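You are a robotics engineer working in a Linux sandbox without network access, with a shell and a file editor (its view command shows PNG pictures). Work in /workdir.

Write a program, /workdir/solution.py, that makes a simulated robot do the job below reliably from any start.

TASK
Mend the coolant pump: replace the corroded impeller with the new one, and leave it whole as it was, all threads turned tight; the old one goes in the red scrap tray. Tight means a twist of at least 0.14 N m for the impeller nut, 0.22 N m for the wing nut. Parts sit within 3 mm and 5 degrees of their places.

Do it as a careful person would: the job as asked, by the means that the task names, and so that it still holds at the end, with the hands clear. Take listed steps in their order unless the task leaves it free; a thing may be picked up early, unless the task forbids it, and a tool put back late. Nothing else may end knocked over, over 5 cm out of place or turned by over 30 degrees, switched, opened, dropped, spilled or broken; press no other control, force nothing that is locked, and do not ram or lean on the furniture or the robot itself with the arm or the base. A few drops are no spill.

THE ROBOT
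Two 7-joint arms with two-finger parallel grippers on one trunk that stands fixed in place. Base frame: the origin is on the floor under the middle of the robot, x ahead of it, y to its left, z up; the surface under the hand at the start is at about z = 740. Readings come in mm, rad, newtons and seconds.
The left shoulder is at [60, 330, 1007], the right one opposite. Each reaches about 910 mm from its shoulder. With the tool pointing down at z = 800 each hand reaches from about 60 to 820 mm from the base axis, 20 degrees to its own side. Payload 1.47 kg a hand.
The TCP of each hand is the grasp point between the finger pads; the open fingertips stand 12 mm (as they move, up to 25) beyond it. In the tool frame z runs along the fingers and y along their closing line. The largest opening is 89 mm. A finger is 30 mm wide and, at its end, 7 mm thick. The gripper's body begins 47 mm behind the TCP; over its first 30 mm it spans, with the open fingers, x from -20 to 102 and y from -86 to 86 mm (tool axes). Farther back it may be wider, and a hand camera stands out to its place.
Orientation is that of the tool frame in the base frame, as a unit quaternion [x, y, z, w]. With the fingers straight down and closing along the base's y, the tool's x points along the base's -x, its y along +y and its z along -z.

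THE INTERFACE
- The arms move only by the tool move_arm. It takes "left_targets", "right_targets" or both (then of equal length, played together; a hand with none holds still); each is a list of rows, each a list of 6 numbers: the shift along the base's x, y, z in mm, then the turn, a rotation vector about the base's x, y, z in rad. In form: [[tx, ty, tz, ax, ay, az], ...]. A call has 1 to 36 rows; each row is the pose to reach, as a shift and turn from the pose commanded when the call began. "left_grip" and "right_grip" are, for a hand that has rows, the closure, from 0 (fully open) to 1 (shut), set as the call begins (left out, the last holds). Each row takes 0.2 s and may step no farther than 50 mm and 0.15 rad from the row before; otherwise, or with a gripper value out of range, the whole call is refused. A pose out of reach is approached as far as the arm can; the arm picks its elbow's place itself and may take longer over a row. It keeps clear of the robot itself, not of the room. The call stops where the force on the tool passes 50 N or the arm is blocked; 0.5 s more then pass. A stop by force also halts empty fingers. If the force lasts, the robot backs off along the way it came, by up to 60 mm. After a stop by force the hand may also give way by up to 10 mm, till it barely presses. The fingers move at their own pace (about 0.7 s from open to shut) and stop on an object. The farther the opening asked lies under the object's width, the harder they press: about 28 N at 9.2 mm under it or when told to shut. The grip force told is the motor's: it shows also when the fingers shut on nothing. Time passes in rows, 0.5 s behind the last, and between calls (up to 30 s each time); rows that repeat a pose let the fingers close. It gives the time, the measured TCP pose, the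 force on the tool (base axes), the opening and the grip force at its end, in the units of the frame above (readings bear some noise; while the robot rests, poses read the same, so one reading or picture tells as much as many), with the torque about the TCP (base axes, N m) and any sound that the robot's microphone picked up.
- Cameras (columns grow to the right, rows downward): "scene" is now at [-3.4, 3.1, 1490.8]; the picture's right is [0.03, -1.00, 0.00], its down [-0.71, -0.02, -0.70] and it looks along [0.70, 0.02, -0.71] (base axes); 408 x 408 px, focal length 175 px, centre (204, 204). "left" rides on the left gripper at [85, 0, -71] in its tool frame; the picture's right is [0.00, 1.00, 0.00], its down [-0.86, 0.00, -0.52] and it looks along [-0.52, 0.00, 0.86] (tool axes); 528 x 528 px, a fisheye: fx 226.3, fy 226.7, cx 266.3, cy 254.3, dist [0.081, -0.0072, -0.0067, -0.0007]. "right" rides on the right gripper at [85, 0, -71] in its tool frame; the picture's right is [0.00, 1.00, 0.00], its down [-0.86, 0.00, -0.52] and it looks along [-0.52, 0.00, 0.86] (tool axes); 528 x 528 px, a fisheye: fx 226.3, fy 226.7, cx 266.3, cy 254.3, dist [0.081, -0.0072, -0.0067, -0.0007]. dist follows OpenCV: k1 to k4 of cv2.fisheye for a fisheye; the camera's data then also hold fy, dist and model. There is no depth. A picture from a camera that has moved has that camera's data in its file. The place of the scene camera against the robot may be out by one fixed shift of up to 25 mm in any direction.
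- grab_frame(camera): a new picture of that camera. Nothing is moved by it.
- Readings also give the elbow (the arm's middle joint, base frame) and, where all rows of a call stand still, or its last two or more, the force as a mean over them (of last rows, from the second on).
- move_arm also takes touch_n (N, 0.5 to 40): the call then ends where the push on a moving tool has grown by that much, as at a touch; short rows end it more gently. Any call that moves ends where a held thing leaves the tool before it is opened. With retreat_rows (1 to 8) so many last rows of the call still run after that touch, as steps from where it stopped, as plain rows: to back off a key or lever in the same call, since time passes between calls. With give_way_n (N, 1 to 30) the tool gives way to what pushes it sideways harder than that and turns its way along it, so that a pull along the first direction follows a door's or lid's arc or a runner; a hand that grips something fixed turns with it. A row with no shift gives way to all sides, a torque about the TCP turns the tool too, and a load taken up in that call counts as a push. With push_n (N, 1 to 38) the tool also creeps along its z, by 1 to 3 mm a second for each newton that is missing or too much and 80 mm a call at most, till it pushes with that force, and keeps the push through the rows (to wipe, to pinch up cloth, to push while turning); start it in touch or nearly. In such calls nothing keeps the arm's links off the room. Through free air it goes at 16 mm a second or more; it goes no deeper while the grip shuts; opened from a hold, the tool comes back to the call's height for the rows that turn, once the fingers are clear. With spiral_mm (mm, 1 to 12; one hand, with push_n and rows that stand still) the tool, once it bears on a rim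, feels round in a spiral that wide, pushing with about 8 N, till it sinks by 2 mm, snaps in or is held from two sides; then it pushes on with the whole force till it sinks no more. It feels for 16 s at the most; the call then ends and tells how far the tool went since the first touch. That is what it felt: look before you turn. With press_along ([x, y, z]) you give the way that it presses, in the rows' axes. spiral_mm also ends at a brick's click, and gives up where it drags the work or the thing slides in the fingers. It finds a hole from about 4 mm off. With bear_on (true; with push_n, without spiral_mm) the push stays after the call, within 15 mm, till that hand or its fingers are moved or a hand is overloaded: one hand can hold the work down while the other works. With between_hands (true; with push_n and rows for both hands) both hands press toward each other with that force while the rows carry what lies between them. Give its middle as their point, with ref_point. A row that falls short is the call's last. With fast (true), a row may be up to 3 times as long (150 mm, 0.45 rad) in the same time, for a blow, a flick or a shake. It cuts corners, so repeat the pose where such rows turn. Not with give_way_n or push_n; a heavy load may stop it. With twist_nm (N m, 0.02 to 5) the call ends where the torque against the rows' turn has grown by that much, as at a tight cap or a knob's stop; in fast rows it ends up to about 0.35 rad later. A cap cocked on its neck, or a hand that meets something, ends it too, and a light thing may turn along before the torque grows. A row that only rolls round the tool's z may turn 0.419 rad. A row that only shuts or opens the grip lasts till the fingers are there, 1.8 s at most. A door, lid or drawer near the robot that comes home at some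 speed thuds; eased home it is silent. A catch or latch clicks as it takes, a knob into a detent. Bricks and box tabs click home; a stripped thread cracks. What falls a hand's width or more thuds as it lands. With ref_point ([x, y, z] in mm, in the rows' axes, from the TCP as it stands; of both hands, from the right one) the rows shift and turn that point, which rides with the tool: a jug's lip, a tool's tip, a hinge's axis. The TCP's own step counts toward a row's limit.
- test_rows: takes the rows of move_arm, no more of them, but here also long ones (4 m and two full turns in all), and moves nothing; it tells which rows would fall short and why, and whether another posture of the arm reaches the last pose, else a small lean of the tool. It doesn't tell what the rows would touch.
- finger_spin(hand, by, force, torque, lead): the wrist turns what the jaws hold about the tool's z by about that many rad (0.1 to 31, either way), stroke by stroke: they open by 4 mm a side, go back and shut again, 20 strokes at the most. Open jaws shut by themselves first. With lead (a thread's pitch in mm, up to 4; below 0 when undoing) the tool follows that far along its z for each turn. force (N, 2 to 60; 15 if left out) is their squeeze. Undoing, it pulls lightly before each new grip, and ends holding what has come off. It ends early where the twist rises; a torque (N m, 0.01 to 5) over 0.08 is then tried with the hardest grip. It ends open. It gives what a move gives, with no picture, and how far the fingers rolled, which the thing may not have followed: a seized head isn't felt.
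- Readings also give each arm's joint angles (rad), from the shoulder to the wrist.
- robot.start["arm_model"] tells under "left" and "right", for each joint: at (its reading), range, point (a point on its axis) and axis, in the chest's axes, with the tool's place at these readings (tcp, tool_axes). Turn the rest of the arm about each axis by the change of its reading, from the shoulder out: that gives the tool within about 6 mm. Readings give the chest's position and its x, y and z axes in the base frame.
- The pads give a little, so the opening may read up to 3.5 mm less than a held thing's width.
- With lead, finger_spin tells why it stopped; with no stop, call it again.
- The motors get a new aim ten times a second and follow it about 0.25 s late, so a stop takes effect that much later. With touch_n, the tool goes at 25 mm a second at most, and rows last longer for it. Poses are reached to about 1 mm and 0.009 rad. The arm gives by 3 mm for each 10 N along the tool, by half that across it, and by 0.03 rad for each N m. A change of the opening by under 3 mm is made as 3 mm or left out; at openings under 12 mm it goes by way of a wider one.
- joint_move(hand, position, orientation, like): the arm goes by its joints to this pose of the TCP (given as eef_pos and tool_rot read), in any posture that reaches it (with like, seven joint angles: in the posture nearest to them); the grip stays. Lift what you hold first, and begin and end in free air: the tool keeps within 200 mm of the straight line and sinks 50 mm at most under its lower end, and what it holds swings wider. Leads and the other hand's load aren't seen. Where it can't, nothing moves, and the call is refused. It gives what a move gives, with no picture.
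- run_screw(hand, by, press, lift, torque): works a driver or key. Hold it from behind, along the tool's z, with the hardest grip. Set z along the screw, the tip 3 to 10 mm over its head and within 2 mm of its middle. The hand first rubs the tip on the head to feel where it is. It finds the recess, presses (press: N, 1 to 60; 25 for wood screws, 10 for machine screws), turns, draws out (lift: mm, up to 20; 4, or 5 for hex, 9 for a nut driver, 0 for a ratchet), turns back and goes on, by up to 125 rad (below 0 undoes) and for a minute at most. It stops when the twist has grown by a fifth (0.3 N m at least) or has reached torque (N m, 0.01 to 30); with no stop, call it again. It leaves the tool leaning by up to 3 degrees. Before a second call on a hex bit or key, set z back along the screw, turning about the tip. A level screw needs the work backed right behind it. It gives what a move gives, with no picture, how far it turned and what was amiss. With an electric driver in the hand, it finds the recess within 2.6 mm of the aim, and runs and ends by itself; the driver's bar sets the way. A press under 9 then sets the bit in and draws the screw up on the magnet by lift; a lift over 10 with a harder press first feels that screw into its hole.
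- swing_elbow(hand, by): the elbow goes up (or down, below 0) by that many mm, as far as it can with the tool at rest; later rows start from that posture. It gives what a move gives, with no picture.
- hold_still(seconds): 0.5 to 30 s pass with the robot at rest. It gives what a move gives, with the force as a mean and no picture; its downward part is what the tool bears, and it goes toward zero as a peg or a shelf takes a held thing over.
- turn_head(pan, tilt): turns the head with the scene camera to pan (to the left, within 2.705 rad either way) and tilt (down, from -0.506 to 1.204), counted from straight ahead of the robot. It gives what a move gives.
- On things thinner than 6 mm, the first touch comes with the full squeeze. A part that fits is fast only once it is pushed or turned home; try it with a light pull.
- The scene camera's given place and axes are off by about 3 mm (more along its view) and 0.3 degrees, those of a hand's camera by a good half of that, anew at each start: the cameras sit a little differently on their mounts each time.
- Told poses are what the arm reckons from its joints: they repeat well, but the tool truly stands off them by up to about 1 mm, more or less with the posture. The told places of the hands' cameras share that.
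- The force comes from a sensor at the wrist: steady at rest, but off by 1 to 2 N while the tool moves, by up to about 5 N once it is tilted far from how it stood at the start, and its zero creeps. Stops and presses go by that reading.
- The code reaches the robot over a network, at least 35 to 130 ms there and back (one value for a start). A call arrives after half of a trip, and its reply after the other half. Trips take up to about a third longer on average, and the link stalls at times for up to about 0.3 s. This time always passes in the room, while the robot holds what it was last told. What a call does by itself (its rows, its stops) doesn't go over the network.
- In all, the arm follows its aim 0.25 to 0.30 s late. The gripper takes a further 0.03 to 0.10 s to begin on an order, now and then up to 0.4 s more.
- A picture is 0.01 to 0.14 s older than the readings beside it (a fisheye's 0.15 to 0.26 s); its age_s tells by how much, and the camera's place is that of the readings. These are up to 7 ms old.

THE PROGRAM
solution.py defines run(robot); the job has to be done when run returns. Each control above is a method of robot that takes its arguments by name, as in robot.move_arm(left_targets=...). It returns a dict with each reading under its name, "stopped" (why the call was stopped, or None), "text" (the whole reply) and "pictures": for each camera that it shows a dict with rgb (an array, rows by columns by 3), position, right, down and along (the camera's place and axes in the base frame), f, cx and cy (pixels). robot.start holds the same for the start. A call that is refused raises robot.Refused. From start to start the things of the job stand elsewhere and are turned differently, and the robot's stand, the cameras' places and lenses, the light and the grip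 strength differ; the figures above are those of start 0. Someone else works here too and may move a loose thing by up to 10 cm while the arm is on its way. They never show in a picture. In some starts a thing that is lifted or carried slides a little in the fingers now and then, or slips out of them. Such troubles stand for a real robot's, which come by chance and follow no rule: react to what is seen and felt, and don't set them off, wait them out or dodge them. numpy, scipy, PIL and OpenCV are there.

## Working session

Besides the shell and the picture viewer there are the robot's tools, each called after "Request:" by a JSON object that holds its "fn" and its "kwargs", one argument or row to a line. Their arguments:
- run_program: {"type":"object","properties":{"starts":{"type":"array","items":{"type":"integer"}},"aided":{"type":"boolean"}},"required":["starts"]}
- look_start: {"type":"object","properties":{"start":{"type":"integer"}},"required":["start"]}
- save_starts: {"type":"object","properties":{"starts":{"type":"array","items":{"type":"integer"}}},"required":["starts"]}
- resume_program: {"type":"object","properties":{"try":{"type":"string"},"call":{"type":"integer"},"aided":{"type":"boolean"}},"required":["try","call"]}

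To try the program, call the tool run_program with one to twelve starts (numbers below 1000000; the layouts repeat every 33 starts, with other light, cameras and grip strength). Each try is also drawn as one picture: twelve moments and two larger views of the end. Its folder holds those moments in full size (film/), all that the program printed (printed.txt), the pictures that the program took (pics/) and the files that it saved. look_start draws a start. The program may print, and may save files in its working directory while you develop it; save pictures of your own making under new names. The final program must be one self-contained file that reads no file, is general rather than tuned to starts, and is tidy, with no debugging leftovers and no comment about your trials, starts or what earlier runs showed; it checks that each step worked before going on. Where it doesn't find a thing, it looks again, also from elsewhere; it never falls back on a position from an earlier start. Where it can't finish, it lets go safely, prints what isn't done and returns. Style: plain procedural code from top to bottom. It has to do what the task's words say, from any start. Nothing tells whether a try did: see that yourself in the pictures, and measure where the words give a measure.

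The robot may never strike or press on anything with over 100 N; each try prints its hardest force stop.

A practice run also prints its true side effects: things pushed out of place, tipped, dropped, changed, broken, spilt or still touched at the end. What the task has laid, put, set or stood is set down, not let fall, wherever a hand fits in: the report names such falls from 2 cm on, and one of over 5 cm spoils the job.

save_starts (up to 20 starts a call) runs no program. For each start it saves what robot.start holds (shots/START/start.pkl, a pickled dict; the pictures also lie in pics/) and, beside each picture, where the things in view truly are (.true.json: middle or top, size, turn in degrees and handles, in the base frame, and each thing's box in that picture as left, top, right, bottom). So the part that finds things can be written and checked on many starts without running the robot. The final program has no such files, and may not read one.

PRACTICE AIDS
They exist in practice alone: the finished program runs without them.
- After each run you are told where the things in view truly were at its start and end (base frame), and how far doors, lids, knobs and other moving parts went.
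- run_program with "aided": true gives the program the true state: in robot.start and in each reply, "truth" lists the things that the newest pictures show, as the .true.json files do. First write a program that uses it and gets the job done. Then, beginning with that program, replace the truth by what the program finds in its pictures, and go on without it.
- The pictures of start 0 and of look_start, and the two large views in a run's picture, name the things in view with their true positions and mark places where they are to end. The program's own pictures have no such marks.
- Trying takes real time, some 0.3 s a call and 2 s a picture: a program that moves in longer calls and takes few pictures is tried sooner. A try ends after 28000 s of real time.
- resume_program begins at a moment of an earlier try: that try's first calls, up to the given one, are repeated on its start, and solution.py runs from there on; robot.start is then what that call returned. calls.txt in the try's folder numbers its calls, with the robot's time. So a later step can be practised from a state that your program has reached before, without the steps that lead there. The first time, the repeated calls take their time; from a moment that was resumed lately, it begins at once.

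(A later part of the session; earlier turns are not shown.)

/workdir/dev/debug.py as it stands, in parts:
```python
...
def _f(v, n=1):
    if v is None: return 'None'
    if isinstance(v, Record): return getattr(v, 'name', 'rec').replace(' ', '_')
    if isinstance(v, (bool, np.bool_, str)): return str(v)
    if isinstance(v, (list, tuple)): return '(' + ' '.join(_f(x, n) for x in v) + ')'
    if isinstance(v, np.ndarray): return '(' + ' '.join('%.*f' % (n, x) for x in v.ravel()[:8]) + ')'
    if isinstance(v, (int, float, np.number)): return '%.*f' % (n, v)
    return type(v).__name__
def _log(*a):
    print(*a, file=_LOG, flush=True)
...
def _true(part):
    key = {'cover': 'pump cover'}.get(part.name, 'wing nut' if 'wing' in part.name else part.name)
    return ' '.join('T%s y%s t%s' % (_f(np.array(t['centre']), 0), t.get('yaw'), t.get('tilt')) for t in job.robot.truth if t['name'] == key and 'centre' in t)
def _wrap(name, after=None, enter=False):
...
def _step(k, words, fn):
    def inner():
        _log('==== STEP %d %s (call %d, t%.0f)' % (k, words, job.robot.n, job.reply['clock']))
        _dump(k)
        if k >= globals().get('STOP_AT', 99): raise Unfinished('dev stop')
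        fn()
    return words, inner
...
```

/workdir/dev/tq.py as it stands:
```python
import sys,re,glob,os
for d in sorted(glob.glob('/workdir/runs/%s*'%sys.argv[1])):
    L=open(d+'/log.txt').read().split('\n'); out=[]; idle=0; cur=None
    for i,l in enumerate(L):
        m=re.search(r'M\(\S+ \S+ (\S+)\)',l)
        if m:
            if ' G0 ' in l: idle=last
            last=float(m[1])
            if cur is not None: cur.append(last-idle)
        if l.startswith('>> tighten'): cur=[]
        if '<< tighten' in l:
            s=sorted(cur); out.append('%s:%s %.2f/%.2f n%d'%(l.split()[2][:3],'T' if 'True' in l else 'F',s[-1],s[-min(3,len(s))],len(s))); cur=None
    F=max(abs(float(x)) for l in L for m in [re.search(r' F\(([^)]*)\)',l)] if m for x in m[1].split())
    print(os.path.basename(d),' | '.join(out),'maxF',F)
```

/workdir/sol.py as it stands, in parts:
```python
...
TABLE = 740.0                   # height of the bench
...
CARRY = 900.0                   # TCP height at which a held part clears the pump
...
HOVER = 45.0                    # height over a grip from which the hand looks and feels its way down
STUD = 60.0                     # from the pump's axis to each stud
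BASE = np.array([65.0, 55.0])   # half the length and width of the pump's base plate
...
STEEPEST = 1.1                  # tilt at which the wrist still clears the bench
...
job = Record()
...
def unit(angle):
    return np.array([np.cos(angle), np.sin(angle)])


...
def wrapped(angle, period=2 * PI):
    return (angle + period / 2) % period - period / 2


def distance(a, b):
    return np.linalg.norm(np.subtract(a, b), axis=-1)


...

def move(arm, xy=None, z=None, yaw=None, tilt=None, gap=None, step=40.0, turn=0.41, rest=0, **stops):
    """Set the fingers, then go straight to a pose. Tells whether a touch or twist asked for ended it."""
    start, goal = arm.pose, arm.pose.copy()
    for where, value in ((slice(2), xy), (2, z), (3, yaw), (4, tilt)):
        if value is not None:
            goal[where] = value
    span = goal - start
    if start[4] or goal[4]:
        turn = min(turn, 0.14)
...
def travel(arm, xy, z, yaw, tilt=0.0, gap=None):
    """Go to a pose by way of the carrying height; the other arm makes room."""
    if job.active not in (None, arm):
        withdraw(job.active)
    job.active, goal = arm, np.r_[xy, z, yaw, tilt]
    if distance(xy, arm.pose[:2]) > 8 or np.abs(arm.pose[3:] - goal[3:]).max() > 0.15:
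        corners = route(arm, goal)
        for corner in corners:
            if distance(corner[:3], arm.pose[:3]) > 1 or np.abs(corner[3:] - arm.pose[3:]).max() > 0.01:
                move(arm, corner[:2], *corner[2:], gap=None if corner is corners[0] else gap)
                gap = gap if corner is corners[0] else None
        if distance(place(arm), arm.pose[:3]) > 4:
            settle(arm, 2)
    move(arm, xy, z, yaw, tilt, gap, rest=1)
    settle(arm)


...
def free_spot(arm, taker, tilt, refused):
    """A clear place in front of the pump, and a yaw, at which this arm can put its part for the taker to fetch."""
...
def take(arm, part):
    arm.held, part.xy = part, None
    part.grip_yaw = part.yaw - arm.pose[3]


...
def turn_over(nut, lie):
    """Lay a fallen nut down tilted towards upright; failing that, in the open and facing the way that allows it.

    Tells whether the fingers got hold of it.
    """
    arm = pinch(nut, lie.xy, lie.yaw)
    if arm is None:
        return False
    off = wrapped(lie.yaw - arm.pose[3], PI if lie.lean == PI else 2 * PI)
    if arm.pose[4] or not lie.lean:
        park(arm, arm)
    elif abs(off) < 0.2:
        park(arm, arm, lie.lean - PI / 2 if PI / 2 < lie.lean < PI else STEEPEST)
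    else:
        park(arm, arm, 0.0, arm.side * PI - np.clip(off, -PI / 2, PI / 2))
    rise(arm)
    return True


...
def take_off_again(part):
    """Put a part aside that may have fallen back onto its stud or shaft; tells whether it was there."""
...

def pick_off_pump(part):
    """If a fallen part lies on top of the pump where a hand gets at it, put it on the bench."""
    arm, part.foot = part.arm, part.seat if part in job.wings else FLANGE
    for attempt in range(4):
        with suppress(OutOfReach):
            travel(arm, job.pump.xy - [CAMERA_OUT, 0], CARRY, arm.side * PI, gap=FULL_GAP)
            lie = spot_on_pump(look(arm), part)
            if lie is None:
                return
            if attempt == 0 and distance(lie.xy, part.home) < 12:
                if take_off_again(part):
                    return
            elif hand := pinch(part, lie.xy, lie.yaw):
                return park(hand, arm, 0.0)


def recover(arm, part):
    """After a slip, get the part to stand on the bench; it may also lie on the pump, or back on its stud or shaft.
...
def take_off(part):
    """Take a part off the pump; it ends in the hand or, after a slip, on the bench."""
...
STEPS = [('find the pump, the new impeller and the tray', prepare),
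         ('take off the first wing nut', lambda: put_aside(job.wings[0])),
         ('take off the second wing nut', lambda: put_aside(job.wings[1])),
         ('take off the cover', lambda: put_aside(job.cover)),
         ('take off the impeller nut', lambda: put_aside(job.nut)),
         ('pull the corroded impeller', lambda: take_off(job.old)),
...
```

```bash
cd /workdir && python3 - <<'E'
s=open('sol.py').read()
def rep(a,b):
    global s
    assert s.count(a)==1,(a,s.count(a))
    s=s.replace(a,b)
rep("""STUD = 60.0                     # from""","""BRISK, SLOW = 40.0, 10.0        # length of a row in free air
STUD = 60.0                     # from""")
rep("gap=None, step=40.0, turn=0.41","gap=None, step=BRISK, turn=0.41")
rep("""    job.active, goal = arm, np.r_[xy, z, yaw, tilt]
    if distance""","""    job.active, goal = arm, np.r_[xy, z, yaw, tilt]
    pace = arm.held.pace if arm.held else BRISK
    if distance""")
rep("""                move(arm, corner[:2], *corner[2:], gap=None if corner is corners[0] else gap)
""","""                move(arm, corner[:2], *corner[2:], gap=None if corner is corners[0] else gap,
                     step=BRISK if corner is corners[0] else pace)
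""")
rep("""    arm.held, part.xy = part, None
    part.grip_yaw""","""    arm.held, part.xy, part.pace = part, None, BRISK
    part.grip_yaw""")
rep("""    if arm is None:
        return False
    off = wrapped(lie.yaw""","""    if arm is None:
        return False
    nut.pace = SLOW        # on its side it would roll far if it fell at speed
    off = wrapped(lie.yaw""")
open('sol.py','w').write(s)
E
diff dev/sol_v8.py sol.py; grep -n "\.held *=\|\.held, .*=" sol.py; awk 'length>120' sol.py | wc -l
```

```text
22a23
> BRISK, SLOW = 40.0, 10.0        # length of a row in free air
210c211
< def move(arm, xy=None, z=None, yaw=None, tilt=None, gap=None, step=40.0, turn=0.41, rest=0, **stops):
---
> def move(arm, xy=None, z=None, yaw=None, tilt=None, gap=None, step=BRISK, turn=0.41, rest=0, **stops):
338a340
>     pace = arm.held.pace if arm.held else BRISK
343c345,346
<                 move(arm, corner[:2], *corner[2:], gap=None if corner is corners[0] else gap)
---
>                 move(arm, corner[:2], *corner[2:], gap=None if corner is corners[0] else gap,
>                      step=BRISK if corner is corners[0] else pace)
792c795
<     arm.held, part.xy = part, None
---
>     arm.held, part.xy, part.pace = part, None, BRISK
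870a874
>     nut.pace = SLOW        # on its side it would roll far if it fell at speed
795:    arm.held, part.xy, part.pace = part, None, BRISK
800:    part, arm.held = arm.held, None
962:    arm.held, part.xy = None, arm.pose[:2].copy()
0
```

```bash
cd /workdir && cp sol.py dev/sol_v9.py && cat sol.py dev/debug.py > solution.py && python3 -m py_compile solution.py && echo ok
```

```text
ok
```

Request:
{"fn": "run_program", "kwargs": {
  "starts": [436,441,415,380,394,399],
  "aided": true
}}

```text
start 436: the program ran to its end; ended at 1019 s after 585 calls; force stops 0; side effects: none; picture: runs/048_start436/film.png
truly, at the start (base frame, mm): new impeller middle [696.0, -188.0, 753.0], turned -115.0 degrees; pump cover middle [685.0, -50.0, 837.0], turned -90.0 degrees; wing nut middle [685.0, 10.0, 836.0], turned -90.0 degrees; wing nut middle [685.0, -110.0, 836.0], turned -90.0 degrees; red scrap tray top [724.0, 101.0, 744.0], turned 53.0 degrees
truly, at the end (base frame, mm): pump cover middle [686.0, -49.0, 837.0], turned -90.0 degrees; impeller nut middle [685.0, -50.0, 837.0], turned 168.0 degrees; wing nut middle [685.0, 10.0, 836.0], turned 94.0 degrees; wing nut middle [685.0, -110.0, 836.0], turned 106.0 degrees; corroded impeller middle [717.0, 106.0, 757.0], turned -46.0 degrees; red scrap tray top [724.0, 101.0, 744.0], turned 53.0 degrees
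The second wing nut slipped out of the fingers.
The pump is mended and the corroded impeller lies in the scrap tray.

start 441: the program ran to its end; ended at 945 s after 548 calls; force stops 0; side effects: none; picture: runs/048_start441/film.png
truly, at the start (base frame, mm): new impeller middle [600.0, -213.0, 753.0], turned 45.0 degrees; pump cover middle [585.0, 50.0, 837.0], turned -90.0 degrees; impeller nut middle [585.0, 50.0, 837.0], turned -90.0 degrees; wing nut middle [585.0, 110.0, 836.0], turned -90.0 degrees; wing nut middle [585.0, -10.0, 836.0], turned -90.0 degrees; red scrap tray top [670.0, 280.0, 744.0], turned -90.0 degrees; scrap tray middle [670.0, 280.0, 752.0], turned -90.0 degrees
truly, at the end (base frame, mm): pump cover middle [586.0, 50.0, 837.0], turned -90.0 degrees; impeller nut middle [585.0, 50.0, 837.0], turned 114.0 degrees; wing nut middle [585.0, 110.0, 836.0], turned 80.0 degrees; wing nut middle [585.0, -10.0, 836.0], turned 102.0 degrees; corroded impeller middle [670.0, 283.0, 757.0], turned -89.0 degrees; red scrap tray top [670.0, 280.0, 744.0], turned -90.0 degrees
The cover slipped out of the fingers.
The pump is mended and the corroded impeller lies in the scrap tray.

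start 415: the program ran to its end; ended at 1053 s after 610 calls; force stops 0; side effects: none; picture: runs/048_start415/film.png
truly, at the start (base frame, mm): new impeller middle [515.0, 45.0, 753.0], turned 8.0 degrees; pump cover middle [685.0, 50.0, 837.0], turned -90.0 degrees; wing nut middle [685.0, 110.0, 836.0], turned -90.0 degrees; wing nut middle [685.0, -10.0, 836.0], turned -90.0 degrees; red scrap tray top [770.0, 280.0, 744.0], turned -90.0 degrees
truly, at the end (base frame, mm): pump cover middle [685.0, 50.0, 837.0], turned -90.0 degrees; impeller nut middle [685.0, 50.0, 837.0], turned 178.0 degrees; wing nut middle [685.0, 110.0, 836.0], turned 78.0 degrees; wing nut middle [685.0, -10.0, 836.0], turned -76.0 degrees; corroded impeller middle [757.0, 287.0, 757.0], turned -12.0 degrees; red scrap tray top [770.0, 280.0, 744.0], turned -90.0 degrees
The pump is mended and the corroded impeller lies in the scrap tray.

start 380: the program ran to its end; ended at 943 s after 536 calls; force stops 0; side effects: none; picture: runs/048_start380/film.png
truly, at the start (base frame, mm): new impeller middle [619.0, -196.0, 753.0], turned -43.0 degrees; pump cover middle [585.0, -50.0, 837.0], turned -90.0 degrees; impeller nut middle [585.0, -50.0, 837.0], turned -90.0 degrees; wing nut middle [585.0, 10.0, 836.0], turned -90.0 degrees; wing nut middle [585.0, -110.0, 836.0], turned -90.0 degrees; red scrap tray top [670.0, 180.0, 744.0], turned -90.0 degrees; scrap tray middle [670.0, 180.0, 752.0], turned -90.0 degrees
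truly, at the end (base frame, mm): pump cover middle [586.0, -50.0, 837.0], turned -90.0 degrees; impeller nut middle [585.0, -50.0, 837.0], turned 84.0 degrees; wing nut middle [585.0, 10.0, 836.0], turned 96.0 degrees; wing nut middle [585.0, -110.0, 836.0], turned 97.0 degrees; corroded impeller middle [673.0, 184.0, 757.0], turned -126.0 degrees; red scrap tray top [670.0, 180.0, 744.0], turned -90.0 degrees
The pump is mended and the corroded impeller lies in the scrap tray.

start 394: the program ran to its end; ended at 910 s after 539 calls; force stops 0; side effects: none; picture: runs/048_start394/film.png
truly, at the start (base frame, mm): new impeller middle [745.0, -231.0, 753.0], turned -11.0 degrees; pump cover middle [635.0, 50.0, 837.0], turned -90.0 degrees; wing nut middle [635.0, 110.0, 836.0], turned -90.0 degrees; wing nut middle [635.0, -10.0, 836.0], turned -90.0 degrees; red scrap tray top [720.0, 280.0, 744.0], turned -90.0 degrees; scrap tray middle [720.0, 280.0, 752.0], turned -90.0 degrees
truly, at the end (base frame, mm): pump cover middle [635.0, 50.0, 837.0], turned -90.0 degrees; impeller nut middle [635.0, 50.0, 837.0], turned 179.0 degrees; wing nut middle [635.0, 110.0, 836.0], turned 101.0 degrees; wing nut middle [635.0, -10.0, 836.0], turned 90.0 degrees; corroded impeller middle [722.0, 283.0, 757.0], turned -94.0 degrees; red scrap tray top [720.0, 280.0, 744.0], turned -90.0 degrees
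The pump is mended and the corroded impeller lies in the scrap tray.

start 399: the program ran to its end; ended at 1059 s after 604 calls; force stops 0; side effects: none; picture: runs/048_start399/film.png
truly, at the start (base frame, mm): new impeller middle [652.0, -196.0, 753.0], turned -87.0 degrees; pump cover middle [635.0, 0.0, 837.0], turned -90.0 degrees; wing nut middle [635.0, 60.0, 836.0], turned -90.0 degrees; wing nut middle [635.0, -60.0, 836.0], turned -90.0 degrees; red scrap tray top [603.0, 155.0, 744.0], turned 70.0 degrees; scrap tray middle [603.0, 155.0, 752.0], turned 70.0 degrees
truly, at the end (base frame, mm): pump cover middle [635.0, 1.0, 837.0], turned -90.0 degrees; impeller nut middle [635.0, 0.0, 837.0], turned -179.0 degrees; wing nut middle [635.0, 60.0, 836.0], turned 100.0 degrees; wing nut middle [635.0, -60.0, 836.0], turned 101.0 degrees; corroded impeller middle [603.0, 155.0, 757.0], turned 43.0 degrees; red scrap tray top [603.0, 155.0, 744.0], turned 70.0 degrees
The new impeller slipped out of the fingers.
The new impeller slipped out of the fingers.
The first wing nut slipped out of the fingers.
The pump is mended and the corroded impeller lies in the scrap tray.
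```

```bash
cd /workdir && python3 dev/tq.py 048; for d in runs/048_*; do echo $d turn_over=$(grep -c '>> turn_over' $d/log.txt); done; grep -A28 -m1 '>> turn_over' runs/048_start436/log.txt | cut -c1-150; echo ----; cat dev/h5.py; echo ----; cat dev/h6.py
```

```text
048_start380 imp:T 0.21/0.19 n10 | sec:T 0.53/0.35 n11 | fir:T 0.40/0.29 n14 maxF 8.4
048_start394 imp:T 0.21/0.18 n10 | sec:T 0.38/0.23 n12 | fir:T 0.40/0.26 n11 maxF 8.6
048_start399 imp:T 0.22/0.19 n10 | sec:T 0.40/0.20 n11 | fir:T 0.46/0.33 n12 maxF 13.8
048_start415 imp:T 0.22/0.18 n10 | fir:T 0.39/0.25 n9 | sec:T 0.40/0.29 n8 maxF 9.7
048_start436 imp:T 0.21/0.18 n12 | sec:T 0.39/0.17 n10 | fir:T 0.39/0.24 n14 maxF 12.6
048_start441 imp:T 0.23/0.18 n10 | sec:T 0.40/0.23 n11 | fir:T 0.40/0.32 n18 maxF 8.6
runs/048_start380 turn_over=0
runs/048_start394 turn_over=0
runs/048_start399 turn_over=0
runs/048_start415 turn_over=0
runs/048_start436 turn_over=0
runs/048_start441 turn_over=0
----

# ---- HARNESS: let parts go over the pump, recover them and go on
_wrap('spot_on_pump', lambda r, v, p: ('%.2f %s ' % (r.score, _f(r.xy)) if r else '') + _true(p)); _wrap('pinch', None, True); _wrap('pick_off_pump', None, True); _wrap('pick_up', None, True)
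def _spill(part, lo, hi, inward=False):
    rng = job.rng
    arm = part.arm
    take_off(part)
    if arm.held is None: return
    xy, _ = free_spot(arm, arm, 0.0, [])
    way = (xy - part.home) / distance(xy, part.home)
    if inward:
        way = unit(bearing(job.pump.xy - part.home) + rng.choice([-1, 1]) * rng.uniform(0.4, 0.9))
    d = rng.uniform(lo, hi)
    move(arm, z=CARRY)
    move(arm, part.home + d * way)
    _log('@@ DROP', part.name, 'd %.0f at' % d, _f(arm.pose[:2] - job.pump.xy))
    recover(arm, part)
    _log('@@ DONE', part.name, _true(part))
def _first():
    job.rng = np.random.default_rng(int(abs(job.robot.start['left_eef_pos'][0] * 10)))
    _spill(job.wings[0], 14, 42, True)
STEPS[1:] = [_step(1, 'w1', _first), STEPS[2], STEPS[3], _step(4, 'nut', lambda: _spill(job.nut, 18, 40)), _step(5, 'old', lambda: _spill(job.old, 5, 50)), STEPS[6]]
----

# ---- HARNESS: let the cover go over other parts, and the old impeller over its shaft
_wrap('spot_on_pump', lambda r, v, p: (_f(r.xy) if r else '') + _true(p)); _wrap('pinch', None, True); _wrap('take_off_again', None, True); _wrap('pick_off_pump', None, True); _wrap('pick_up', None, True)
def _cover():
    job.rng = rng = np.random.default_rng(int(abs(job.robot.start['left_eef_pos'][0] * 10)))
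    part, arm = job.cover, job.cover.arm
    take_off(part)
    if arm.held is None: return
    near = [p for p in (job.new, *job.wings) if p.xy[0] < job.pump.xy[0] - 70 and stretch(arm, p.xy, CARRY, 0, 0) < STRETCH - 30]
    xy = near[0].xy + rng.uniform(25, 55) * unit(bearing(job.pump.xy - near[0].xy) + rng.choice([-1, 1]) * rng.uniform(1.2, 2))
    move(arm, z=CARRY); move(arm, xy)
    _log('@@ DROP cover by', near[0].name, _f(xy - near[0].xy))
    recover(arm, part)
    _log('@@ DONE', part.name, _true(part))
def _old():
    part, arm = job.old, job.old.arm
    take_off(part)
    if arm.held is None: return
    move(arm, part.home + job.rng.uniform(0, 3) * unit(job.rng.uniform(0, 6.3)), arm.pose[2] + job.rng.uniform(0, 14))
    _log('@@ DROP old', _f(arm.pose[:3] - [*part.home, 0]))
    recover(arm, part)
    _log('@@ DONE', part.name, _true(part))
STEPS[3] = _step(3, 'cover', _cover); STEPS[5] = _step(5, 'old', _old)
```

```bash
cd /workdir && cat > dev/h7.py <<'E'

# ---- HARNESS: lay the nuts on their sides, recover them and go on
_wrap('pinch', None, True)
def _tip(part):
    arm = part.arm
    take_off(part)
    if arm.held is None: return
    xy, yaw = free_spot(arm, arm, STEEPEST, [])
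    xy = xy + [25, 0]
    travel(arm, xy, CARRY, yaw)
    travel(arm, xy, 800, yaw, STEEPEST)
    _log('@@ DROP', part.name)
    recover(arm, part)
    _log('@@ DONE', part.name, _true(part))
STEPS[2] = _step(2, 'w2', lambda: _tip(job.wings[1])); STEPS[4] = _step(4, 'nut', lambda: _tip(job.nut))
E
cat sol.py dev/debug.py dev/h7.py > solution.py && python3 -m py_compile solution.py && echo ok
```

```text
ok
```

Request:
{"fn": "run_program", "kwargs": {
  "starts": [436,431,432,440,435],
  "aided": true
}}

```text
start 436: the program ran to its end; ended at 1803 s after 1276 calls; force stops 0; side effects: none; picture: runs/049_start436/film.png
truly, at the start (base frame, mm): new impeller middle [696.0, -188.0, 753.0], turned -115.0 degrees; pump cover middle [685.0, -50.0, 837.0], turned -90.0 degrees; wing nut middle [685.0, 10.0, 836.0], turned -90.0 degrees; wing nut middle [685.0, -110.0, 836.0], turned -90.0 degrees; red scrap tray top [724.0, 101.0, 744.0], turned 53.0 degrees
truly, at the end (base frame, mm): pump cover middle [685.0, -49.0, 837.0], turned -90.0 degrees; impeller nut middle [685.0, -50.0, 837.0], turned -113.0 degrees; wing nut middle [685.0, 10.0, 836.0], turned -87.0 degrees; wing nut middle [685.0, -110.0, 836.0], turned -87.0 degrees; corroded impeller middle [716.0, 105.0, 757.0], turned -40.0 degrees; red scrap tray top [724.0, 101.0, 744.0], turned 53.0 degrees
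The first wing nut slipped out of the fingers.
The second wing nut slipped out of the fingers.
The impeller nut slipped out of the fingers.
The second wing nut slipped out of the fingers.
The first wing nut slipped out of the fingers.
The first wing nut slipped out of the fingers.
The pump is mended and the corroded impeller lies in the scrap tray.

start 431: the program ran to its end; ended at 1183 s after 792 calls; force stops 0; side effects: none; picture: runs/049_start431/film.png
truly, at the start (base frame, mm): new impeller middle [632.0, -209.0, 753.0], turned -175.0 degrees; pump cover middle [585.0, -100.0, 837.0], turned -90.0 degrees; wing nut middle [585.0, -40.0, 836.0], turned -90.0 degrees; wing nut middle [585.0, -160.0, 836.0], turned -90.0 degrees; red scrap tray top [565.0, 54.0, 744.0], turned -50.0 degrees; scrap tray middle [565.0, 54.0, 752.0], turned -50.0 degrees
truly, at the end (base frame, mm): new impeller middle [585.0, -100.0, 818.0], turned 151.0 degrees; pump cover middle [585.0, -99.0, 837.0], turned -90.0 degrees; impeller nut middle [585.0, -100.0, 837.0], turned 116.0 degrees; wing nut middle [585.0, -40.0, 836.0], turned 98.0 degrees; wing nut middle [585.0, -160.0, 836.0], turned -69.0 degrees; corroded impeller middle [568.0, 55.0, 757.0], turned 32.0 degrees; red scrap tray top [565.0, 54.0, 744.0], turned -50.0 degrees
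The second wing nut slipped out of the fingers.
The impeller nut slipped out of the fingers.
The pump is mended and the corroded impeller lies in the scrap tray.

start 432: the program ran to its end; ended at 1099 s after 717 calls; force stops 0; side effects: none; picture: runs/049_start432/film.png
truly, at the start (base frame, mm): new impeller middle [652.0, -196.0, 753.0], turned -87.0 degrees; pump cover middle [635.0, 0.0, 837.0], turned -90.0 degrees; wing nut middle [635.0, 60.0, 836.0], turned -90.0 degrees; wing nut middle [635.0, -60.0, 836.0], turned -90.0 degrees; red scrap tray top [603.0, 155.0, 744.0], turned 70.0 degrees; scrap tray middle [603.0, 155.0, 752.0], turned 70.0 degrees
truly, at the end (base frame, mm): pump cover middle [636.0, 1.0, 837.0], turned -90.0 degrees; impeller nut middle [635.0, 0.0, 837.0], turned -146.0 degrees; wing nut middle [635.0, 60.0, 836.0], turned 91.0 degrees; wing nut middle [635.0, -60.0, 836.0], turned -70.0 degrees; corroded impeller middle [603.0, 158.0, 757.0], turned 44.0 degrees; red scrap tray top [603.0, 155.0, 744.0], turned 70.0 degrees
The second wing nut slipped out of the fingers.
The impeller nut slipped out of the fingers.
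The pump is mended and the corroded impeller lies in the scrap tray.

start 440: the program ran to its end; ended at 1402 s after 892 calls; force stops 0; side effects: none; picture: runs/049_start440/film.png
truly, at the start (base frame, mm): new impeller middle [743.0, -124.0, 753.0], turned -89.0 degrees; pump cover middle [585.0, 50.0, 837.0], turned -90.0 degrees; wing nut middle [585.0, 110.0, 836.0], turned -90.0 degrees; wing nut middle [585.0, -10.0, 836.0], turned -90.0 degrees; red scrap tray top [670.0, 280.0, 744.0], turned -90.0 degrees; scrap tray middle [670.0, 280.0, 752.0], turned -90.0 degrees
truly, at the end (base frame, mm): pump cover middle [585.0, 50.0, 837.0], turned -90.0 degrees; impeller nut middle [585.0, 50.0, 837.0], turned 52.0 degrees; wing nut middle [585.0, 110.0, 836.0], turned 93.0 degrees; wing nut middle [585.0, -10.0, 836.0], turned 107.0 degrees; corroded impeller middle [673.0, 278.0, 757.0], turned -94.0 degrees; red scrap tray top [670.0, 280.0, 744.0], turned -90.0 degrees
The second wing nut slipped out of the fingers.
The impeller nut slipped out of the fingers.
The pump is mended and the corroded impeller lies in the scrap tray.

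start 435: the program ran to its end; ended at 1230 s after 816 calls; force stops 0; side effects: none; picture: runs/049_start435/film.png
truly, at the start (base frame, mm): new impeller middle [728.0, -168.0, 753.0], turned 4.0 degrees; pump cover middle [635.0, -50.0, 837.0], turned -90.0 degrees; wing nut middle [635.0, 10.0, 836.0], turned -90.0 degrees; wing nut middle [635.0, -110.0, 836.0], turned -90.0 degrees; red scrap tray top [720.0, 180.0, 744.0], turned -90.0 degrees
truly, at the end (base frame, mm): pump cover middle [636.0, -50.0, 837.0], turned -90.0 degrees; impeller nut middle [635.0, -50.0, 837.0], turned 3.0 degrees; wing nut middle [635.0, 10.0, 836.0], turned 95.0 degrees; wing nut middle [635.0, -110.0, 836.0], turned 107.0 degrees; corroded impeller middle [723.0, 186.0, 757.0], turned -128.0 degrees; red scrap tray top [720.0, 180.0, 744.0], turned -90.0 degrees
The second wing nut slipped out of the fingers.
The impeller nut slipped out of the fingers.
The new impeller slipped out of the fingers.
The pump is mended and the corroded impeller lies in the scrap tray.
```

```bash
cd /workdir && python3 dev/tq.py 049; for d in runs/049_*; do echo $d turn_over=$(grep -c '>> turn_over' $d/log.txt); done; grep -E "==== STEP|@@|>> turn_over|>> recover|left the tool|views [2-4]" runs/049_start436/log.txt | cut -c1-170
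```

```text
049_start431 imp:T 0.21/0.18 n10 | sec:T 0.41/0.26 n8 | fir:T 0.37/0.24 n9 maxF 10.5
049_start432 imp:T 0.21/0.20 n12 | sec:T 0.41/0.26 n7 | fir:T 0.40/0.33 n15 maxF 9.4
049_start435 imp:T 0.20/0.17 n10 | sec:T 0.47/0.25 n10 | fir:T 0.38/0.22 n14 maxF 11.3
049_start436 imp:T 0.21/0.16 n10 | sec:T 0.40/0.27 n14 | fir:T 0.40/0.25 n15 maxF 10.2
049_start440 imp:T 0.23/0.20 n12 | sec:T 0.49/0.34 n9 | fir:T 0.44/0.32 n15 maxF 8.6
runs/049_start431 turn_over=5
runs/049_start432 turn_over=2
runs/049_start435 turn_over=4
runs/049_start436 turn_over=7
runs/049_start440 turn_over=6
==== STEP 0 find the pump, the new impeller and the tray (call 0, t0)
==== STEP 1 take off the first wing nut (call 28, t43)
#91 t160 l n5 p(503.3 91.0 899.8) y-1.57 l0.007 F(-0.4 0.4 -0.1) M(-0.05 -0.05 0.00) g0.0 j72.0 STOP:stopped in row 5 (left hand): the held thing left the tool;  heard: t
>> recover (left first_wing_nut)
  << repose(first_wing_nut) = rec views 4 score 0.43 at (516.4 86.0) lean 0 yaw 2.97 T(517 85 750) y-103.0 t0 T(685 -110 836) y-90.0 t0 cpu1.4
==== STEP 2 w2 (call 117, t187)
@@ DROP second wing nut
>> recover (right second_wing_nut)
  << repose(second_wing_nut) = rec views 4 score 0.46 at (561.7 -185.2) lean 0 yaw 1.40 T(517 85 750) y-103.0 t0 T(562 -185 750) y171.0 t0 cpu1.5
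@@ DONE second wing nut T(517 85 750) y-103.0 t0 T(562 -185 750) y171.0 t0
==== STEP 3 take off the cover (call 194, t327)
==== STEP 4 nut (call 212, t357)
@@ DROP impeller nut
>> recover (right impeller_nut)
  << repose(impeller_nut) = rec views 4 score 0.48 at (563.4 -268.9) lean 90 yaw 0.17 T(564 -269 750) y98.0 t90
>> turn_over (impeller_nut rec)
  << repose(impeller_nut) = rec views 4 score 0.67 at (523.9 -269.1) lean 90 yaw 1.57 T(524 -269 750) y180.0 t90
>> turn_over (impeller_nut rec)
  << repose(impeller_nut) = rec views 4 score 0.66 at (533.3 -267.2) lean 0 yaw 1.05 T(533 -267 747) y-13.0 t0
@@ DONE impeller nut T(533 -267 747) y-13.0 t0
==== STEP 5 pull the corroded impeller (call 375, t592)
==== STEP 6 put it in the scrap tray (call 389, t622)
==== STEP 7 fit the new impeller (call 429, t678)
==== STEP 8 tighten the impeller nut (call 466, t731)
==== STEP 9 fit the cover (call 534, t848)
==== STEP 10 tighten one wing nut (call 555, t887)
#566 t902 r n6 p(561.7 -185.2 901.6) y-2.54 l0.004 F(-0.1 -0.3 0.1) M(0.06 -0.01 0.01) g0.0 j7-0.3 STOP:stopped in row 4 (right hand): the held thing left the tool; heard
>> recover (right second_wing_nut)
  << repose(second_wing_nut) = rec views 4 score 0.41 at (562.6 -187.1) lean 0 yaw 1.75 T(517 85 750) y-103.0 t0 T(563 -187 750) y-166.0 t0 cpu1.5
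==== STEP 11 tighten the other wing nut (call 658, t1050)
#681 t1083 l n1 p(684.3 10.1 899.8) y1.57 l0.006 F(-0.8 0.5 -0.3) M(-0.08 -0.12 -0.01) g0.0 j7-0.9 STOP:stopped in row 1 (left hand): the held thing left the tool;  
>> recover (left first_wing_nut)
  << repose(first_wing_nut) = rec views 4 score 0.08 at (694.4 -171.7) lean 90 yaw 2.79 T(685 10 843) y91.0 t0 T(685 -110 836) y-87.0 t0 cpu1.2
  << repose(first_wing_nut) = rec views 4 score 0.25 at (625.8 -17.7) lean 0 yaw 0.00 T(685 10 843) y91.0 t0 T(685 -110 836) y-87.0 t0 cpu1.5
>> turn_over (first_wing_nut rec)
  << repose(first_wing_nut) = rec views 4 score 0.06 at (694.8 -169.0) lean 180 yaw 6.11 T(685 10 843) y91.0 t0 T(685 -110 836) y-87.0 t0 cpu1.6
  << repose(first_wing_nut) = rec views 4 score 0.24 at (625.5 -7.4) lean 0 yaw 0.00 T(685 10 843) y91.0 t0 T(685 -110 836) y-87.0 t0 cpu1.7
>> turn_over (first_wing_nut rec)
  << repose(first_wing_nut) = rec views 4 score 0.08 at (691.4 -171.5) lean 90 yaw 2.97 T(685 10 843) y91.0 t0 T(685 -110 836) y-87.0 t0 cpu1.3
  << repose(first_wing_nut) = rec views 4 score 0.23 at (625.3 -17.7) lean 0 yaw 0.00 T(685 10 843) y91.0 t0 T(685 -110 836) y-87.0 t0 cpu1.5
>> turn_over (first_wing_nut rec)
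  << repose(first_wing_nut) = rec views 4 score 0.26 at (682.6 54.0) lean 0 yaw 0.87 T(685 10 843) y91.0 t0 T(685 -110 836) y-87.0 t0 cpu1.5
>> turn_over (first_wing_nut rec)
  << repose(first_wing_nut) = rec views 4 score 0.09 at (694.5 -171.5) lean 90 yaw 2.79 T(685 10 843) y91.0 t0 T(685 -110 836) y-87.0 t0 cpu1.4
  << repose(first_wing_nut) = rec views 4 score 0.38 at (505.6 90.7) lean 0 yaw 0.00 T(505 90 750) y-86.0 t0 cpu1.2
#1089 t1531 l n14 p(653.7 42.7 910.3) y-1.57 l0.004 F(-1.3 0.5 -0.7) M(-0.06 -0.18 0.00) g0.0 j72.1 STOP:stopped in row 13 (left hand): the held thing left the tool; hear
>> recover (left first_wing_nut)
  << repose(first_wing_nut) = rec views 4 score 0.08 at (692.2 -171.9) lean 90 yaw 2.97 T(502 57 748) y127.0 t90 T(685 -110 836) y-87.0 t0 cpu1.5
  << repose(first_wing_nut) = rec views 4 score 0.36 at (498.0 54.3) lean 90 yaw 0.70 T(502 57 748) y127.0 t90 T(685 -110 836) y-87.0 t0 cpu1.3
>> turn_over (first_wing_nut rec)
  << repose(first_wing_nut) = rec views 4 score 0.46 at (512.3 88.9) lean 0 yaw 2.79 T(513 89 750) y-108.0 t0 T(685 -110 836) y-87.0 t0 cpu1.4
==== STEP 12 check the work (call 1263, t1787)
```

```bash
cd /workdir && python3 - <<'E'
s=open('sol.py').read()
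def rep(a,b):
    global s
    assert s.count(a)==1,(a,s.count(a))
    s=s.replace(a,b)
rep("""    arm.held, part.xy = None, arm.pose[:2].copy()
    move(arm, gap=part.gap)
""","""    arm.held, part.xy = None, arm.pose[:2].copy()
    over_stud = part in job.wings and distance(part.xy, part.home) < 12
    move(arm, gap=part.gap)
""")
rep("""        pick_off_pump(part)
    for remedy""","""        pick_off_pump(part)
    if over_stud and part.foot > TABLE:
        take_off_again(part)
    for remedy""")
open('sol.py','w').write(s)
E
cp sol.py dev/sol_v10.py
cat > dev/h8.py <<'E'

# ---- HARNESS: let the wing nuts go over their studs, recover them and go on
_wrap('spot_on_pump', lambda r, v, p: (_f(r.xy) if r else '') + _true(p)); _wrap('pinch', None, True); _wrap('take_off_again', None, True); _wrap('pick_off_pump', None, True)
_offer, _done = offer, set()
def offer(arm, part, *a):
    r = _offer(arm, part, *a)
    if r and part in job.wings and part.name not in _done:
        _done.add(part.name)
        rng = np.random.default_rng(int(abs(job.robot.start['left_eef_pos'][0] * 10)) + len(_done))
        move(arm, arm.pose[:2] + rng.uniform(0, 2.5) * unit(rng.uniform(0, 6.3)), arm.pose[2] + rng.uniform(0, 30))
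        _log('@@ DROP', part.name, _f(arm.pose[:3] - [*part.home, 0]))
        raise Dropped
    return r
E
cat sol.py dev/debug.py dev/h8.py > solution.py && python3 -m py_compile solution.py && echo ok
```

```text
ok
```

Request:
{"fn": "run_program", "kwargs": {
  "starts": [436,431,432,440,435,437],
  "aided": true
}}

```text
start 436: the program ran to its end; ended at 1174 s after 725 calls; force stops 1, the hardest at 67 N; side effects: none; picture: runs/050_start436/film.png
truly, at the start (base frame, mm): new impeller middle [696.0, -188.0, 753.0], turned -115.0 degrees; pump cover middle [685.0, -50.0, 837.0], turned -90.0 degrees; wing nut middle [685.0, 10.0, 836.0], turned -90.0 degrees; wing nut middle [685.0, -110.0, 836.0], turned -90.0 degrees; red scrap tray top [724.0, 101.0, 744.0], turned 53.0 degrees
truly, at the end (base frame, mm): new impeller middle [685.0, -50.0, 818.0], turned -142.0 degrees; pump cover middle [686.0, -50.0, 837.0], turned -90.0 degrees; impeller nut middle [685.0, -50.0, 837.0], turned 164.0 degrees; wing nut middle [685.0, 10.0, 843.0], turned 78.0 degrees; wing nut middle [685.0, -110.0, 836.0], turned 97.0 degrees; corroded impeller middle [717.0, 106.0, 757.0], turned -52.0 degrees; red scrap tray top [724.0, 101.0, 744.0], turned 53.0 degrees
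The corroded impeller slipped out of the fingers.
The second wing nut slipped out of the fingers.
The second wing nut slipped out of the fingers.
The first wing nut slipped out of the fingers.
Stopped: row 2 steps farther than a row can; nothing moved.
Not done: tighten the other wing nut; check the work.

start 431: the program ran to its end; ended at 1165 s after 779 calls; force stops 0; side effects: none; picture: runs/050_start431/film.png
truly, at the start (base frame, mm): new impeller middle [632.0, -209.0, 753.0], turned -175.0 degrees; pump cover middle [585.0, -100.0, 837.0], turned -90.0 degrees; wing nut middle [585.0, -40.0, 836.0], turned -90.0 degrees; wing nut middle [585.0, -160.0, 836.0], turned -90.0 degrees; red scrap tray top [565.0, 54.0, 744.0], turned -50.0 degrees; scrap tray middle [565.0, 54.0, 752.0], turned -50.0 degrees
truly, at the end (base frame, mm): pump cover middle [586.0, -100.0, 837.0], turned -90.0 degrees; wing nut middle [585.0, -40.0, 836.0], turned -82.0 degrees; wing nut middle [585.0, -160.0, 836.0], turned -80.0 degrees; corroded impeller middle [568.0, 56.0, 757.0], turned 32.0 degrees; red scrap tray top [565.0, 54.0, 744.0], turned -50.0 degrees
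The second wing nut slipped out of the fingers.
The first wing nut slipped out of the fingers.
The first wing nut slipped out of the fingers.
The pump is mended and the corroded impeller lies in the scrap tray.

start 432: the program ran to its end; ended at 1234 s after 828 calls; force stops 0; side effects: none; picture: runs/050_start432/film.png
truly, at the start (base frame, mm): new impeller middle [652.0, -196.0, 753.0], turned -87.0 degrees; pump cover middle [635.0, 0.0, 837.0], turned -90.0 degrees; wing nut middle [635.0, 60.0, 836.0], turned -90.0 degrees; wing nut middle [635.0, -60.0, 836.0], turned -90.0 degrees; red scrap tray top [603.0, 155.0, 744.0], turned 70.0 degrees; scrap tray middle [603.0, 155.0, 752.0], turned 70.0 degrees
truly, at the end (base frame, mm): pump cover middle [636.0, 1.0, 837.0], turned -90.0 degrees; impeller nut middle [635.0, 0.0, 837.0], turned -171.0 degrees; wing nut middle [635.0, 60.0, 836.0], turned 93.0 degrees; wing nut middle [635.0, -60.0, 836.0], turned 123.0 degrees; corroded impeller middle [603.0, 158.0, 757.0], turned 43.0 degrees; red scrap tray top [603.0, 155.0, 744.0], turned 70.0 degrees
The second wing nut slipped out of the fingers.
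The second wing nut slipped out of the fingers.
The first wing nut slipped out of the fingers.
The first wing nut slipped out of the fingers.
The pump is mended and the corroded impeller lies in the scrap tray.

start 440: the program ran to its end; ended at 1188 s after 802 calls; force stops 0; side effects: none; picture: runs/050_start440/film.png
truly, at the start (base frame, mm): new impeller middle [743.0, -124.0, 753.0], turned -89.0 degrees; pump cover middle [585.0, 50.0, 837.0], turned -90.0 degrees; wing nut middle [585.0, 110.0, 836.0], turned -90.0 degrees; wing nut middle [585.0, -10.0, 836.0], turned -90.0 degrees; red scrap tray top [670.0, 280.0, 744.0], turned -90.0 degrees; scrap tray middle [670.0, 280.0, 752.0], turned -90.0 degrees
truly, at the end (base frame, mm): pump cover middle [585.0, 50.0, 837.0], turned -90.0 degrees; corroded impeller middle [670.0, 278.0, 757.0], turned -94.0 degrees; red scrap tray top [670.0, 280.0, 744.0], turned -90.0 degrees
The second wing nut slipped out of the fingers.
The first wing nut slipped out of the fingers.
Stopped: the first wing nut is nowhere to be seen.
Not done: tighten the other wing nut; check the work.

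start 435: the program ran to its end; ended at 1233 s after 812 calls; force stops 0; side effects: none; picture: runs/050_start435/film.png
truly, at the start (base frame, mm): new impeller middle [728.0, -168.0, 753.0], turned 4.0 degrees; pump cover middle [635.0, -50.0, 837.0], turned -90.0 degrees; wing nut middle [635.0, 10.0, 836.0], turned -90.0 degrees; wing nut middle [635.0, -110.0, 836.0], turned -90.0 degrees; red scrap tray top [720.0, 180.0, 744.0], turned -90.0 degrees
truly, at the end (base frame, mm): pump cover middle [635.0, -49.0, 837.0], turned -90.0 degrees; impeller nut middle [635.0, -50.0, 837.0], turned 146.0 degrees; wing nut middle [635.0, 10.0, 836.0], turned -75.0 degrees; wing nut middle [635.0, -110.0, 836.0], turned -70.0 degrees; corroded impeller middle [725.0, 187.0, 757.0], turned -131.0 degrees; red scrap tray top [720.0, 180.0, 744.0], turned -90.0 degrees
The second wing nut slipped out of the fingers.
The second wing nut slipped out of the fingers.
The first wing nut slipped out of the fingers.
The pump is mended and the corroded impeller lies in the scrap tray.

start 437: the program ran to its end; ended at 1457 s after 1005 calls; force stops 0; side effects: none; picture: runs/050_start437/film.png
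truly, at the start (base frame, mm): new impeller middle [642.0, -200.0, 753.0], turned -137.0 degrees; pump cover middle [585.0, -50.0, 837.0], turned -90.0 degrees; impeller nut middle [585.0, -50.0, 837.0], turned -90.0 degrees; wing nut middle [585.0, 10.0, 836.0], turned -90.0 degrees; wing nut middle [585.0, -110.0, 836.0], turned -90.0 degrees; red scrap tray top [579.0, 109.0, 744.0], turned -165.0 degrees; scrap tray middle [579.0, 109.0, 752.0], turned -165.0 degrees
truly, at the end (base frame, mm): pump cover middle [585.0, -49.0, 837.0], turned -90.0 degrees; impeller nut middle [585.0, -50.0, 837.0], turned 172.0 degrees; wing nut middle [585.0, 10.0, 836.0], turned -73.0 degrees; wing nut middle [585.0, -110.0, 836.0], turned 107.0 degrees; corroded impeller middle [581.0, 113.0, 757.0], turned 31.0 degrees; red scrap tray top [579.0, 109.0, 744.0], turned -165.0 degrees
The first wing nut slipped out of the fingers.
The second wing nut slipped out of the fingers.
The second wing nut slipped out of the fingers.
The second wing nut slipped out of the fingers.
The first wing nut slipped out of the fingers.
The pump is mended and the corroded impeller lies in the scrap tray.
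```

```bash
cd /workdir && echo "== 436"; awk '/==== STEP 11/{f=1} f' runs/050_start436/log.txt | awk '/@@ DROP/{g=1} g' | grep -v "<< match" | cut -c1-190 | head -40; echo "== 440"; awk '/==== STEP 11/{f=1} f' runs/050_start440/log.txt | awk '/@@ DROP/{g=1} g' | grep -v -E "<< match|views 1|test_rows" | cut -c1-170 | head -32
```

```text
== 436
@@ DROP first wing nut (-1.0 0.9 892.9)
>> recover (left first_wing_nut)
#702 t1139 l n1 G50 p(683.5 11.9 892.7) y-1.57 l0.004 F(-0.8 0.4 -0.3) M(-0.06 -0.12 -0.01) g50.0 j71.9  
#703 t1140 l n1 p(683.4 11.7 900.2) y-1.57 l0.004 F(-0.9 0.2 -0.4) M(-0.01 -0.14 -0.01) g49.6 j71.9  
>> pick_off_pump (first_wing_nut)
#704 test_rows ok
#705 t1142 l n4 G89 p(600.9 -48.1 899.9) y-1.57 l0.004 F(-0.8 0.2 -0.7) M(-0.03 -0.12 0.00) g88.7 j71.9  
#706 t1145 l n4 p(600.5 -49.0 900.1) y-3.13 l0.002 F(-0.7 0.6 -0.3) M(-0.08 -0.11 0.00) g88.7 j70.4  
#707 t1146 l n2 p(600.5 -49.0 900.1) y-3.13 l0.002 F(-0.7 0.8 -0.2) M(-0.12 -0.09 -0.01) g88.7 j70.4  
#708 t1147 l n2 p(598.8 -49.2 900.0) y3.14 l0.004 F(-0.7 0.5 -0.2) M(-0.07 -0.10 0.00) g88.7 j70.4  
#709 pic left
  << repose(first_wing_nut) = rec views 1 score 0.27 at (663.8 -5.0) lean 90 yaw 5.59 
  << repose(first_wing_nut) = rec views 1 score 0.29 at (685.1 3.4) lean 90 yaw 1.57 
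  << repose(first_wing_nut) = rec views 1 score 0.26 at (709.9 7.6) lean 180 yaw 3.32 
  << repose(first_wing_nut) = rec views 1 score 0.24 at (665.9 -19.3) lean 90 yaw 4.36 
  << repose(first_wing_nut) = rec views 1 score 0.17 at (694.2 -13.7) lean 90 yaw 5.76 
  << repose(first_wing_nut) = rec views 1 score 0.22 at (712.0 -17.9) lean 0 yaw 0.17 
  << repose(first_wing_nut) = rec views 1 score 0.25 at (654.7 -71.3) lean 121 yaw 0.17 
  << repose(first_wing_nut) = rec views 1 score 0.15 at (678.1 -86.7) lean 90 yaw 2.79 
  << repose(first_wing_nut) = rec views 1 score 0.23 at (703.6 -81.1) lean 90 yaw 1.22 
  << repose(first_wing_nut) = rec views 1 score 0.24 at (673.7 -101.0) lean 0 yaw 1.05 
  << repose(first_wing_nut) = rec views 1 score 0.44 at (685.2 -107.3) lean 180 yaw 3.32 
  << repose(first_wing_nut) = rec views 1 score 0.21 at (706.5 -96.1) lean 90 yaw 2.62 
  << spot_on_pump(first_wing_nut) = None T(685 10 843) y78.0 t0 T(685 -110 836) y97.0 t0 cpu3.1
  << pick_off_pump(first_wing_nut) = None  cpu3.1
>> take_off_again (first_wing_nut)
#710 test_rows ok
#711 t1152 l n5 G50 p(598.9 -49.6 900.1) y1.56 l0.004 F(-0.8 0.5 0.0) M(-0.08 -0.11 0.00) g50.0 j7-1.1  
#712 t1154 l n3 p(683.9 10.2 900.5) y1.57 l0.002 F(-0.8 0.5 -0.3) M(-0.07 -0.11 -0.01) g50.0 j7-1.2  
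#713 t1156 l n2 p(683.8 10.3 892.7) y1.57 l0.002 F(-0.9 0.5 -0.4) M(-0.08 -0.13 -0.01) g50.0 j7-1.2  
#714 t1158 l n2 p(685.1 10.8 891.7) y1.57 l0.008 F(-0.7 0.6 -0.4) M(-0.09 -0.10 0.00) g50.0 j7-1.2  
#715 t1160 l n8 to4 p(685.0 11.4 852.3) y1.57 l0.008 F(-0.8 0.4 -0.1) M(-0.06 -0.12 -0.01) g50.0 j7-1.2  
>> back_off (left first_wing_nut)
#716 t1161 l n1 G0 p(684.6 11.5 852.2) y1.57 l0.007 F(-2.6 0.7 -0.1) M(-0.07 -0.11 -0.01) g15.6 j7-1.2  
#717 t1164 l n9 p(663.0 16.5 850.6) y2.88 l0.042 F(-6.5 0.7 -0.3) M(-0.05 0.00 -0.02) g0.0 j70.1 STOP:stopped in row 5 (left hand): the force on the tool passed i 
#718 t1165 l n2 p(662.3 16.9 852.1) y2.88 l0.008 F(-5.1 1.4 -0.3) M(-0.03 -0.06 -0.01) g0.0 j70.1  
#719 t1166 l n10 to4 p(662.4 17.3 856.8) y2.88 l0.010 F(-6.0 1.8 1.0) M(0.00 -0.06 0.00) g0.0 j70.1 STOP:stopped in row 4 (left hand): the force on the tool changed  
#720 t1167 l n1 p(662.0 17.1 855.0) y2.88 l0.010 F(-8.0 2.7 2.9) M(-0.05 -0.05 0.00) g0.0 j70.1  
#721 REFUSED move_arm row 2 steps farther than a row can; nothing moved
#722 t1169 l n1 G20 p(662.2 17.1 854.9) y2.88 l0.013 F(-1.0 0.1 -0.1) M(-0.01 -0.14 0.00) g20.1 j70.1  
== 440
@@ DROP first wing nut (-0.6 4.0 875.5)
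>> recover (left first_wing_nut)
#526 t896 l n1 G50 p(584.7 112.4 875.6) y-1.57 l0.002 F(-0.9 -0.1 1.1) M(0.02 -0.13 -0.01) g49.9 j71.9  
#527 t898 l n1 p(584.8 113.2 900.3) y-1.57 l0.002 F(-0.8 -0.1 1.1) M(0.02 -0.13 -0.01) g49.9 j71.9  
>> pick_off_pump (first_wing_nut)
#529 t900 l n4 G89 p(501.1 49.7 900.1) y-1.57 l0.003 F(-0.4 -0.2 1.4) M(0.04 -0.07 -0.01) g88.9 j72.1  
#530 t901 l n4 p(500.4 48.9 900.1) y3.13 l0.002 F(-1.0 0.0 1.2) M(0.01 -0.15 -0.01) g88.9 j70.6  
#531 t902 l n2 p(500.5 48.7 900.3) y-3.14 l0.002 F(-0.8 -0.1 1.3) M(0.02 -0.12 -0.01) g88.9 j70.6  
#532 pic left
  << spot_on_pump(first_wing_nut) = None T(585 -10 836) y-71.0 t0 cpu3.2
  << pick_off_pump(first_wing_nut) = None  cpu3.2
>> take_off_again (first_wing_nut)
#534 t908 l n5 G50 p(501.1 49.5 900.7) y1.57 l0.004 F(-0.8 -0.2 1.3) M(0.03 -0.13 -0.01) g49.9 j7-1.0  
#535 t909 l n3 p(585.5 108.7 900.4) y1.57 l0.004 F(-1.1 -0.3 1.6) M(0.04 -0.17 -0.01) g49.9 j7-1.1  
#536 t910 l n2 p(585.5 109.1 892.2) y1.57 l0.002 F(-1.0 -0.2 1.2) M(0.04 -0.15 -0.01) g49.9 j7-1.1  
#537 t912 l n8 to4 p(585.7 109.3 853.5) y1.57 l0.002 F(-0.9 -0.1 1.3) M(0.01 -0.14 -0.01) g49.9 j7-1.1  
>> back_off (left first_wing_nut)
#538 t914 l n1 G0 p(585.1 109.2 852.8) y1.57 l0.004 F(-3.7 0.4 1.6) M(0.00 -0.14 -0.04) g7.4 j7-1.1  
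#539 t915 l n1 G50 p(585.7 109.2 853.3) y1.57 l0.002 F(-0.8 -0.3 1.3) M(0.05 -0.12 -0.01) g49.5 j7-1.1  
#540 t916 l n2 p(585.6 109.2 899.7) y1.57 l0.004 F(-0.9 -0.3 0.9) M(0.05 -0.14 -0.01) g49.5 j7-1.1  
  << take_off_again(first_wing_nut) = False 
>> find (first_wing_nut)
>> search (first_wing_nut ())
#542 t918 l n3 p(499.8 113.1 950.0) y1.57 l0.003 F(-0.7 -0.3 1.1) M(0.06 -0.11 -0.01) g49.5 j7-1.1  
#543 t919 l n4 p(499.8 113.0 950.1) y-3.14 l0.004 F(-0.9 -0.1 1.1) M(0.01 -0.15 -0.01) g49.5 j70.5  
#544 t920 l n2 p(499.8 113.1 950.1) y3.14 l0.004 F(-0.9 -0.1 1.2) M(0.03 -0.14 -0.01) g49.5 j70.5  
#545 pic left
  << spot(first_wing_nut) = True (587.4 -66.3) T(585 -10 836) y-71.0 t0
  << search(first_wing_nut) = None 
#547 t923 l n6 G89 p(503.7 -67.7 900.9) y3.14 l0.002 F(-0.8 -0.5 1.3) M(0.05 -0.14 -0.01) g88.5 j70.8  
#548 t924 l n2 p(503.1 -66.7 900.5) y3.14 l0.006 F(-0.9 -0.2 1.1) M(0.03 -0.14 -0.01) g88.5 j70.8  
#549 pic left
```

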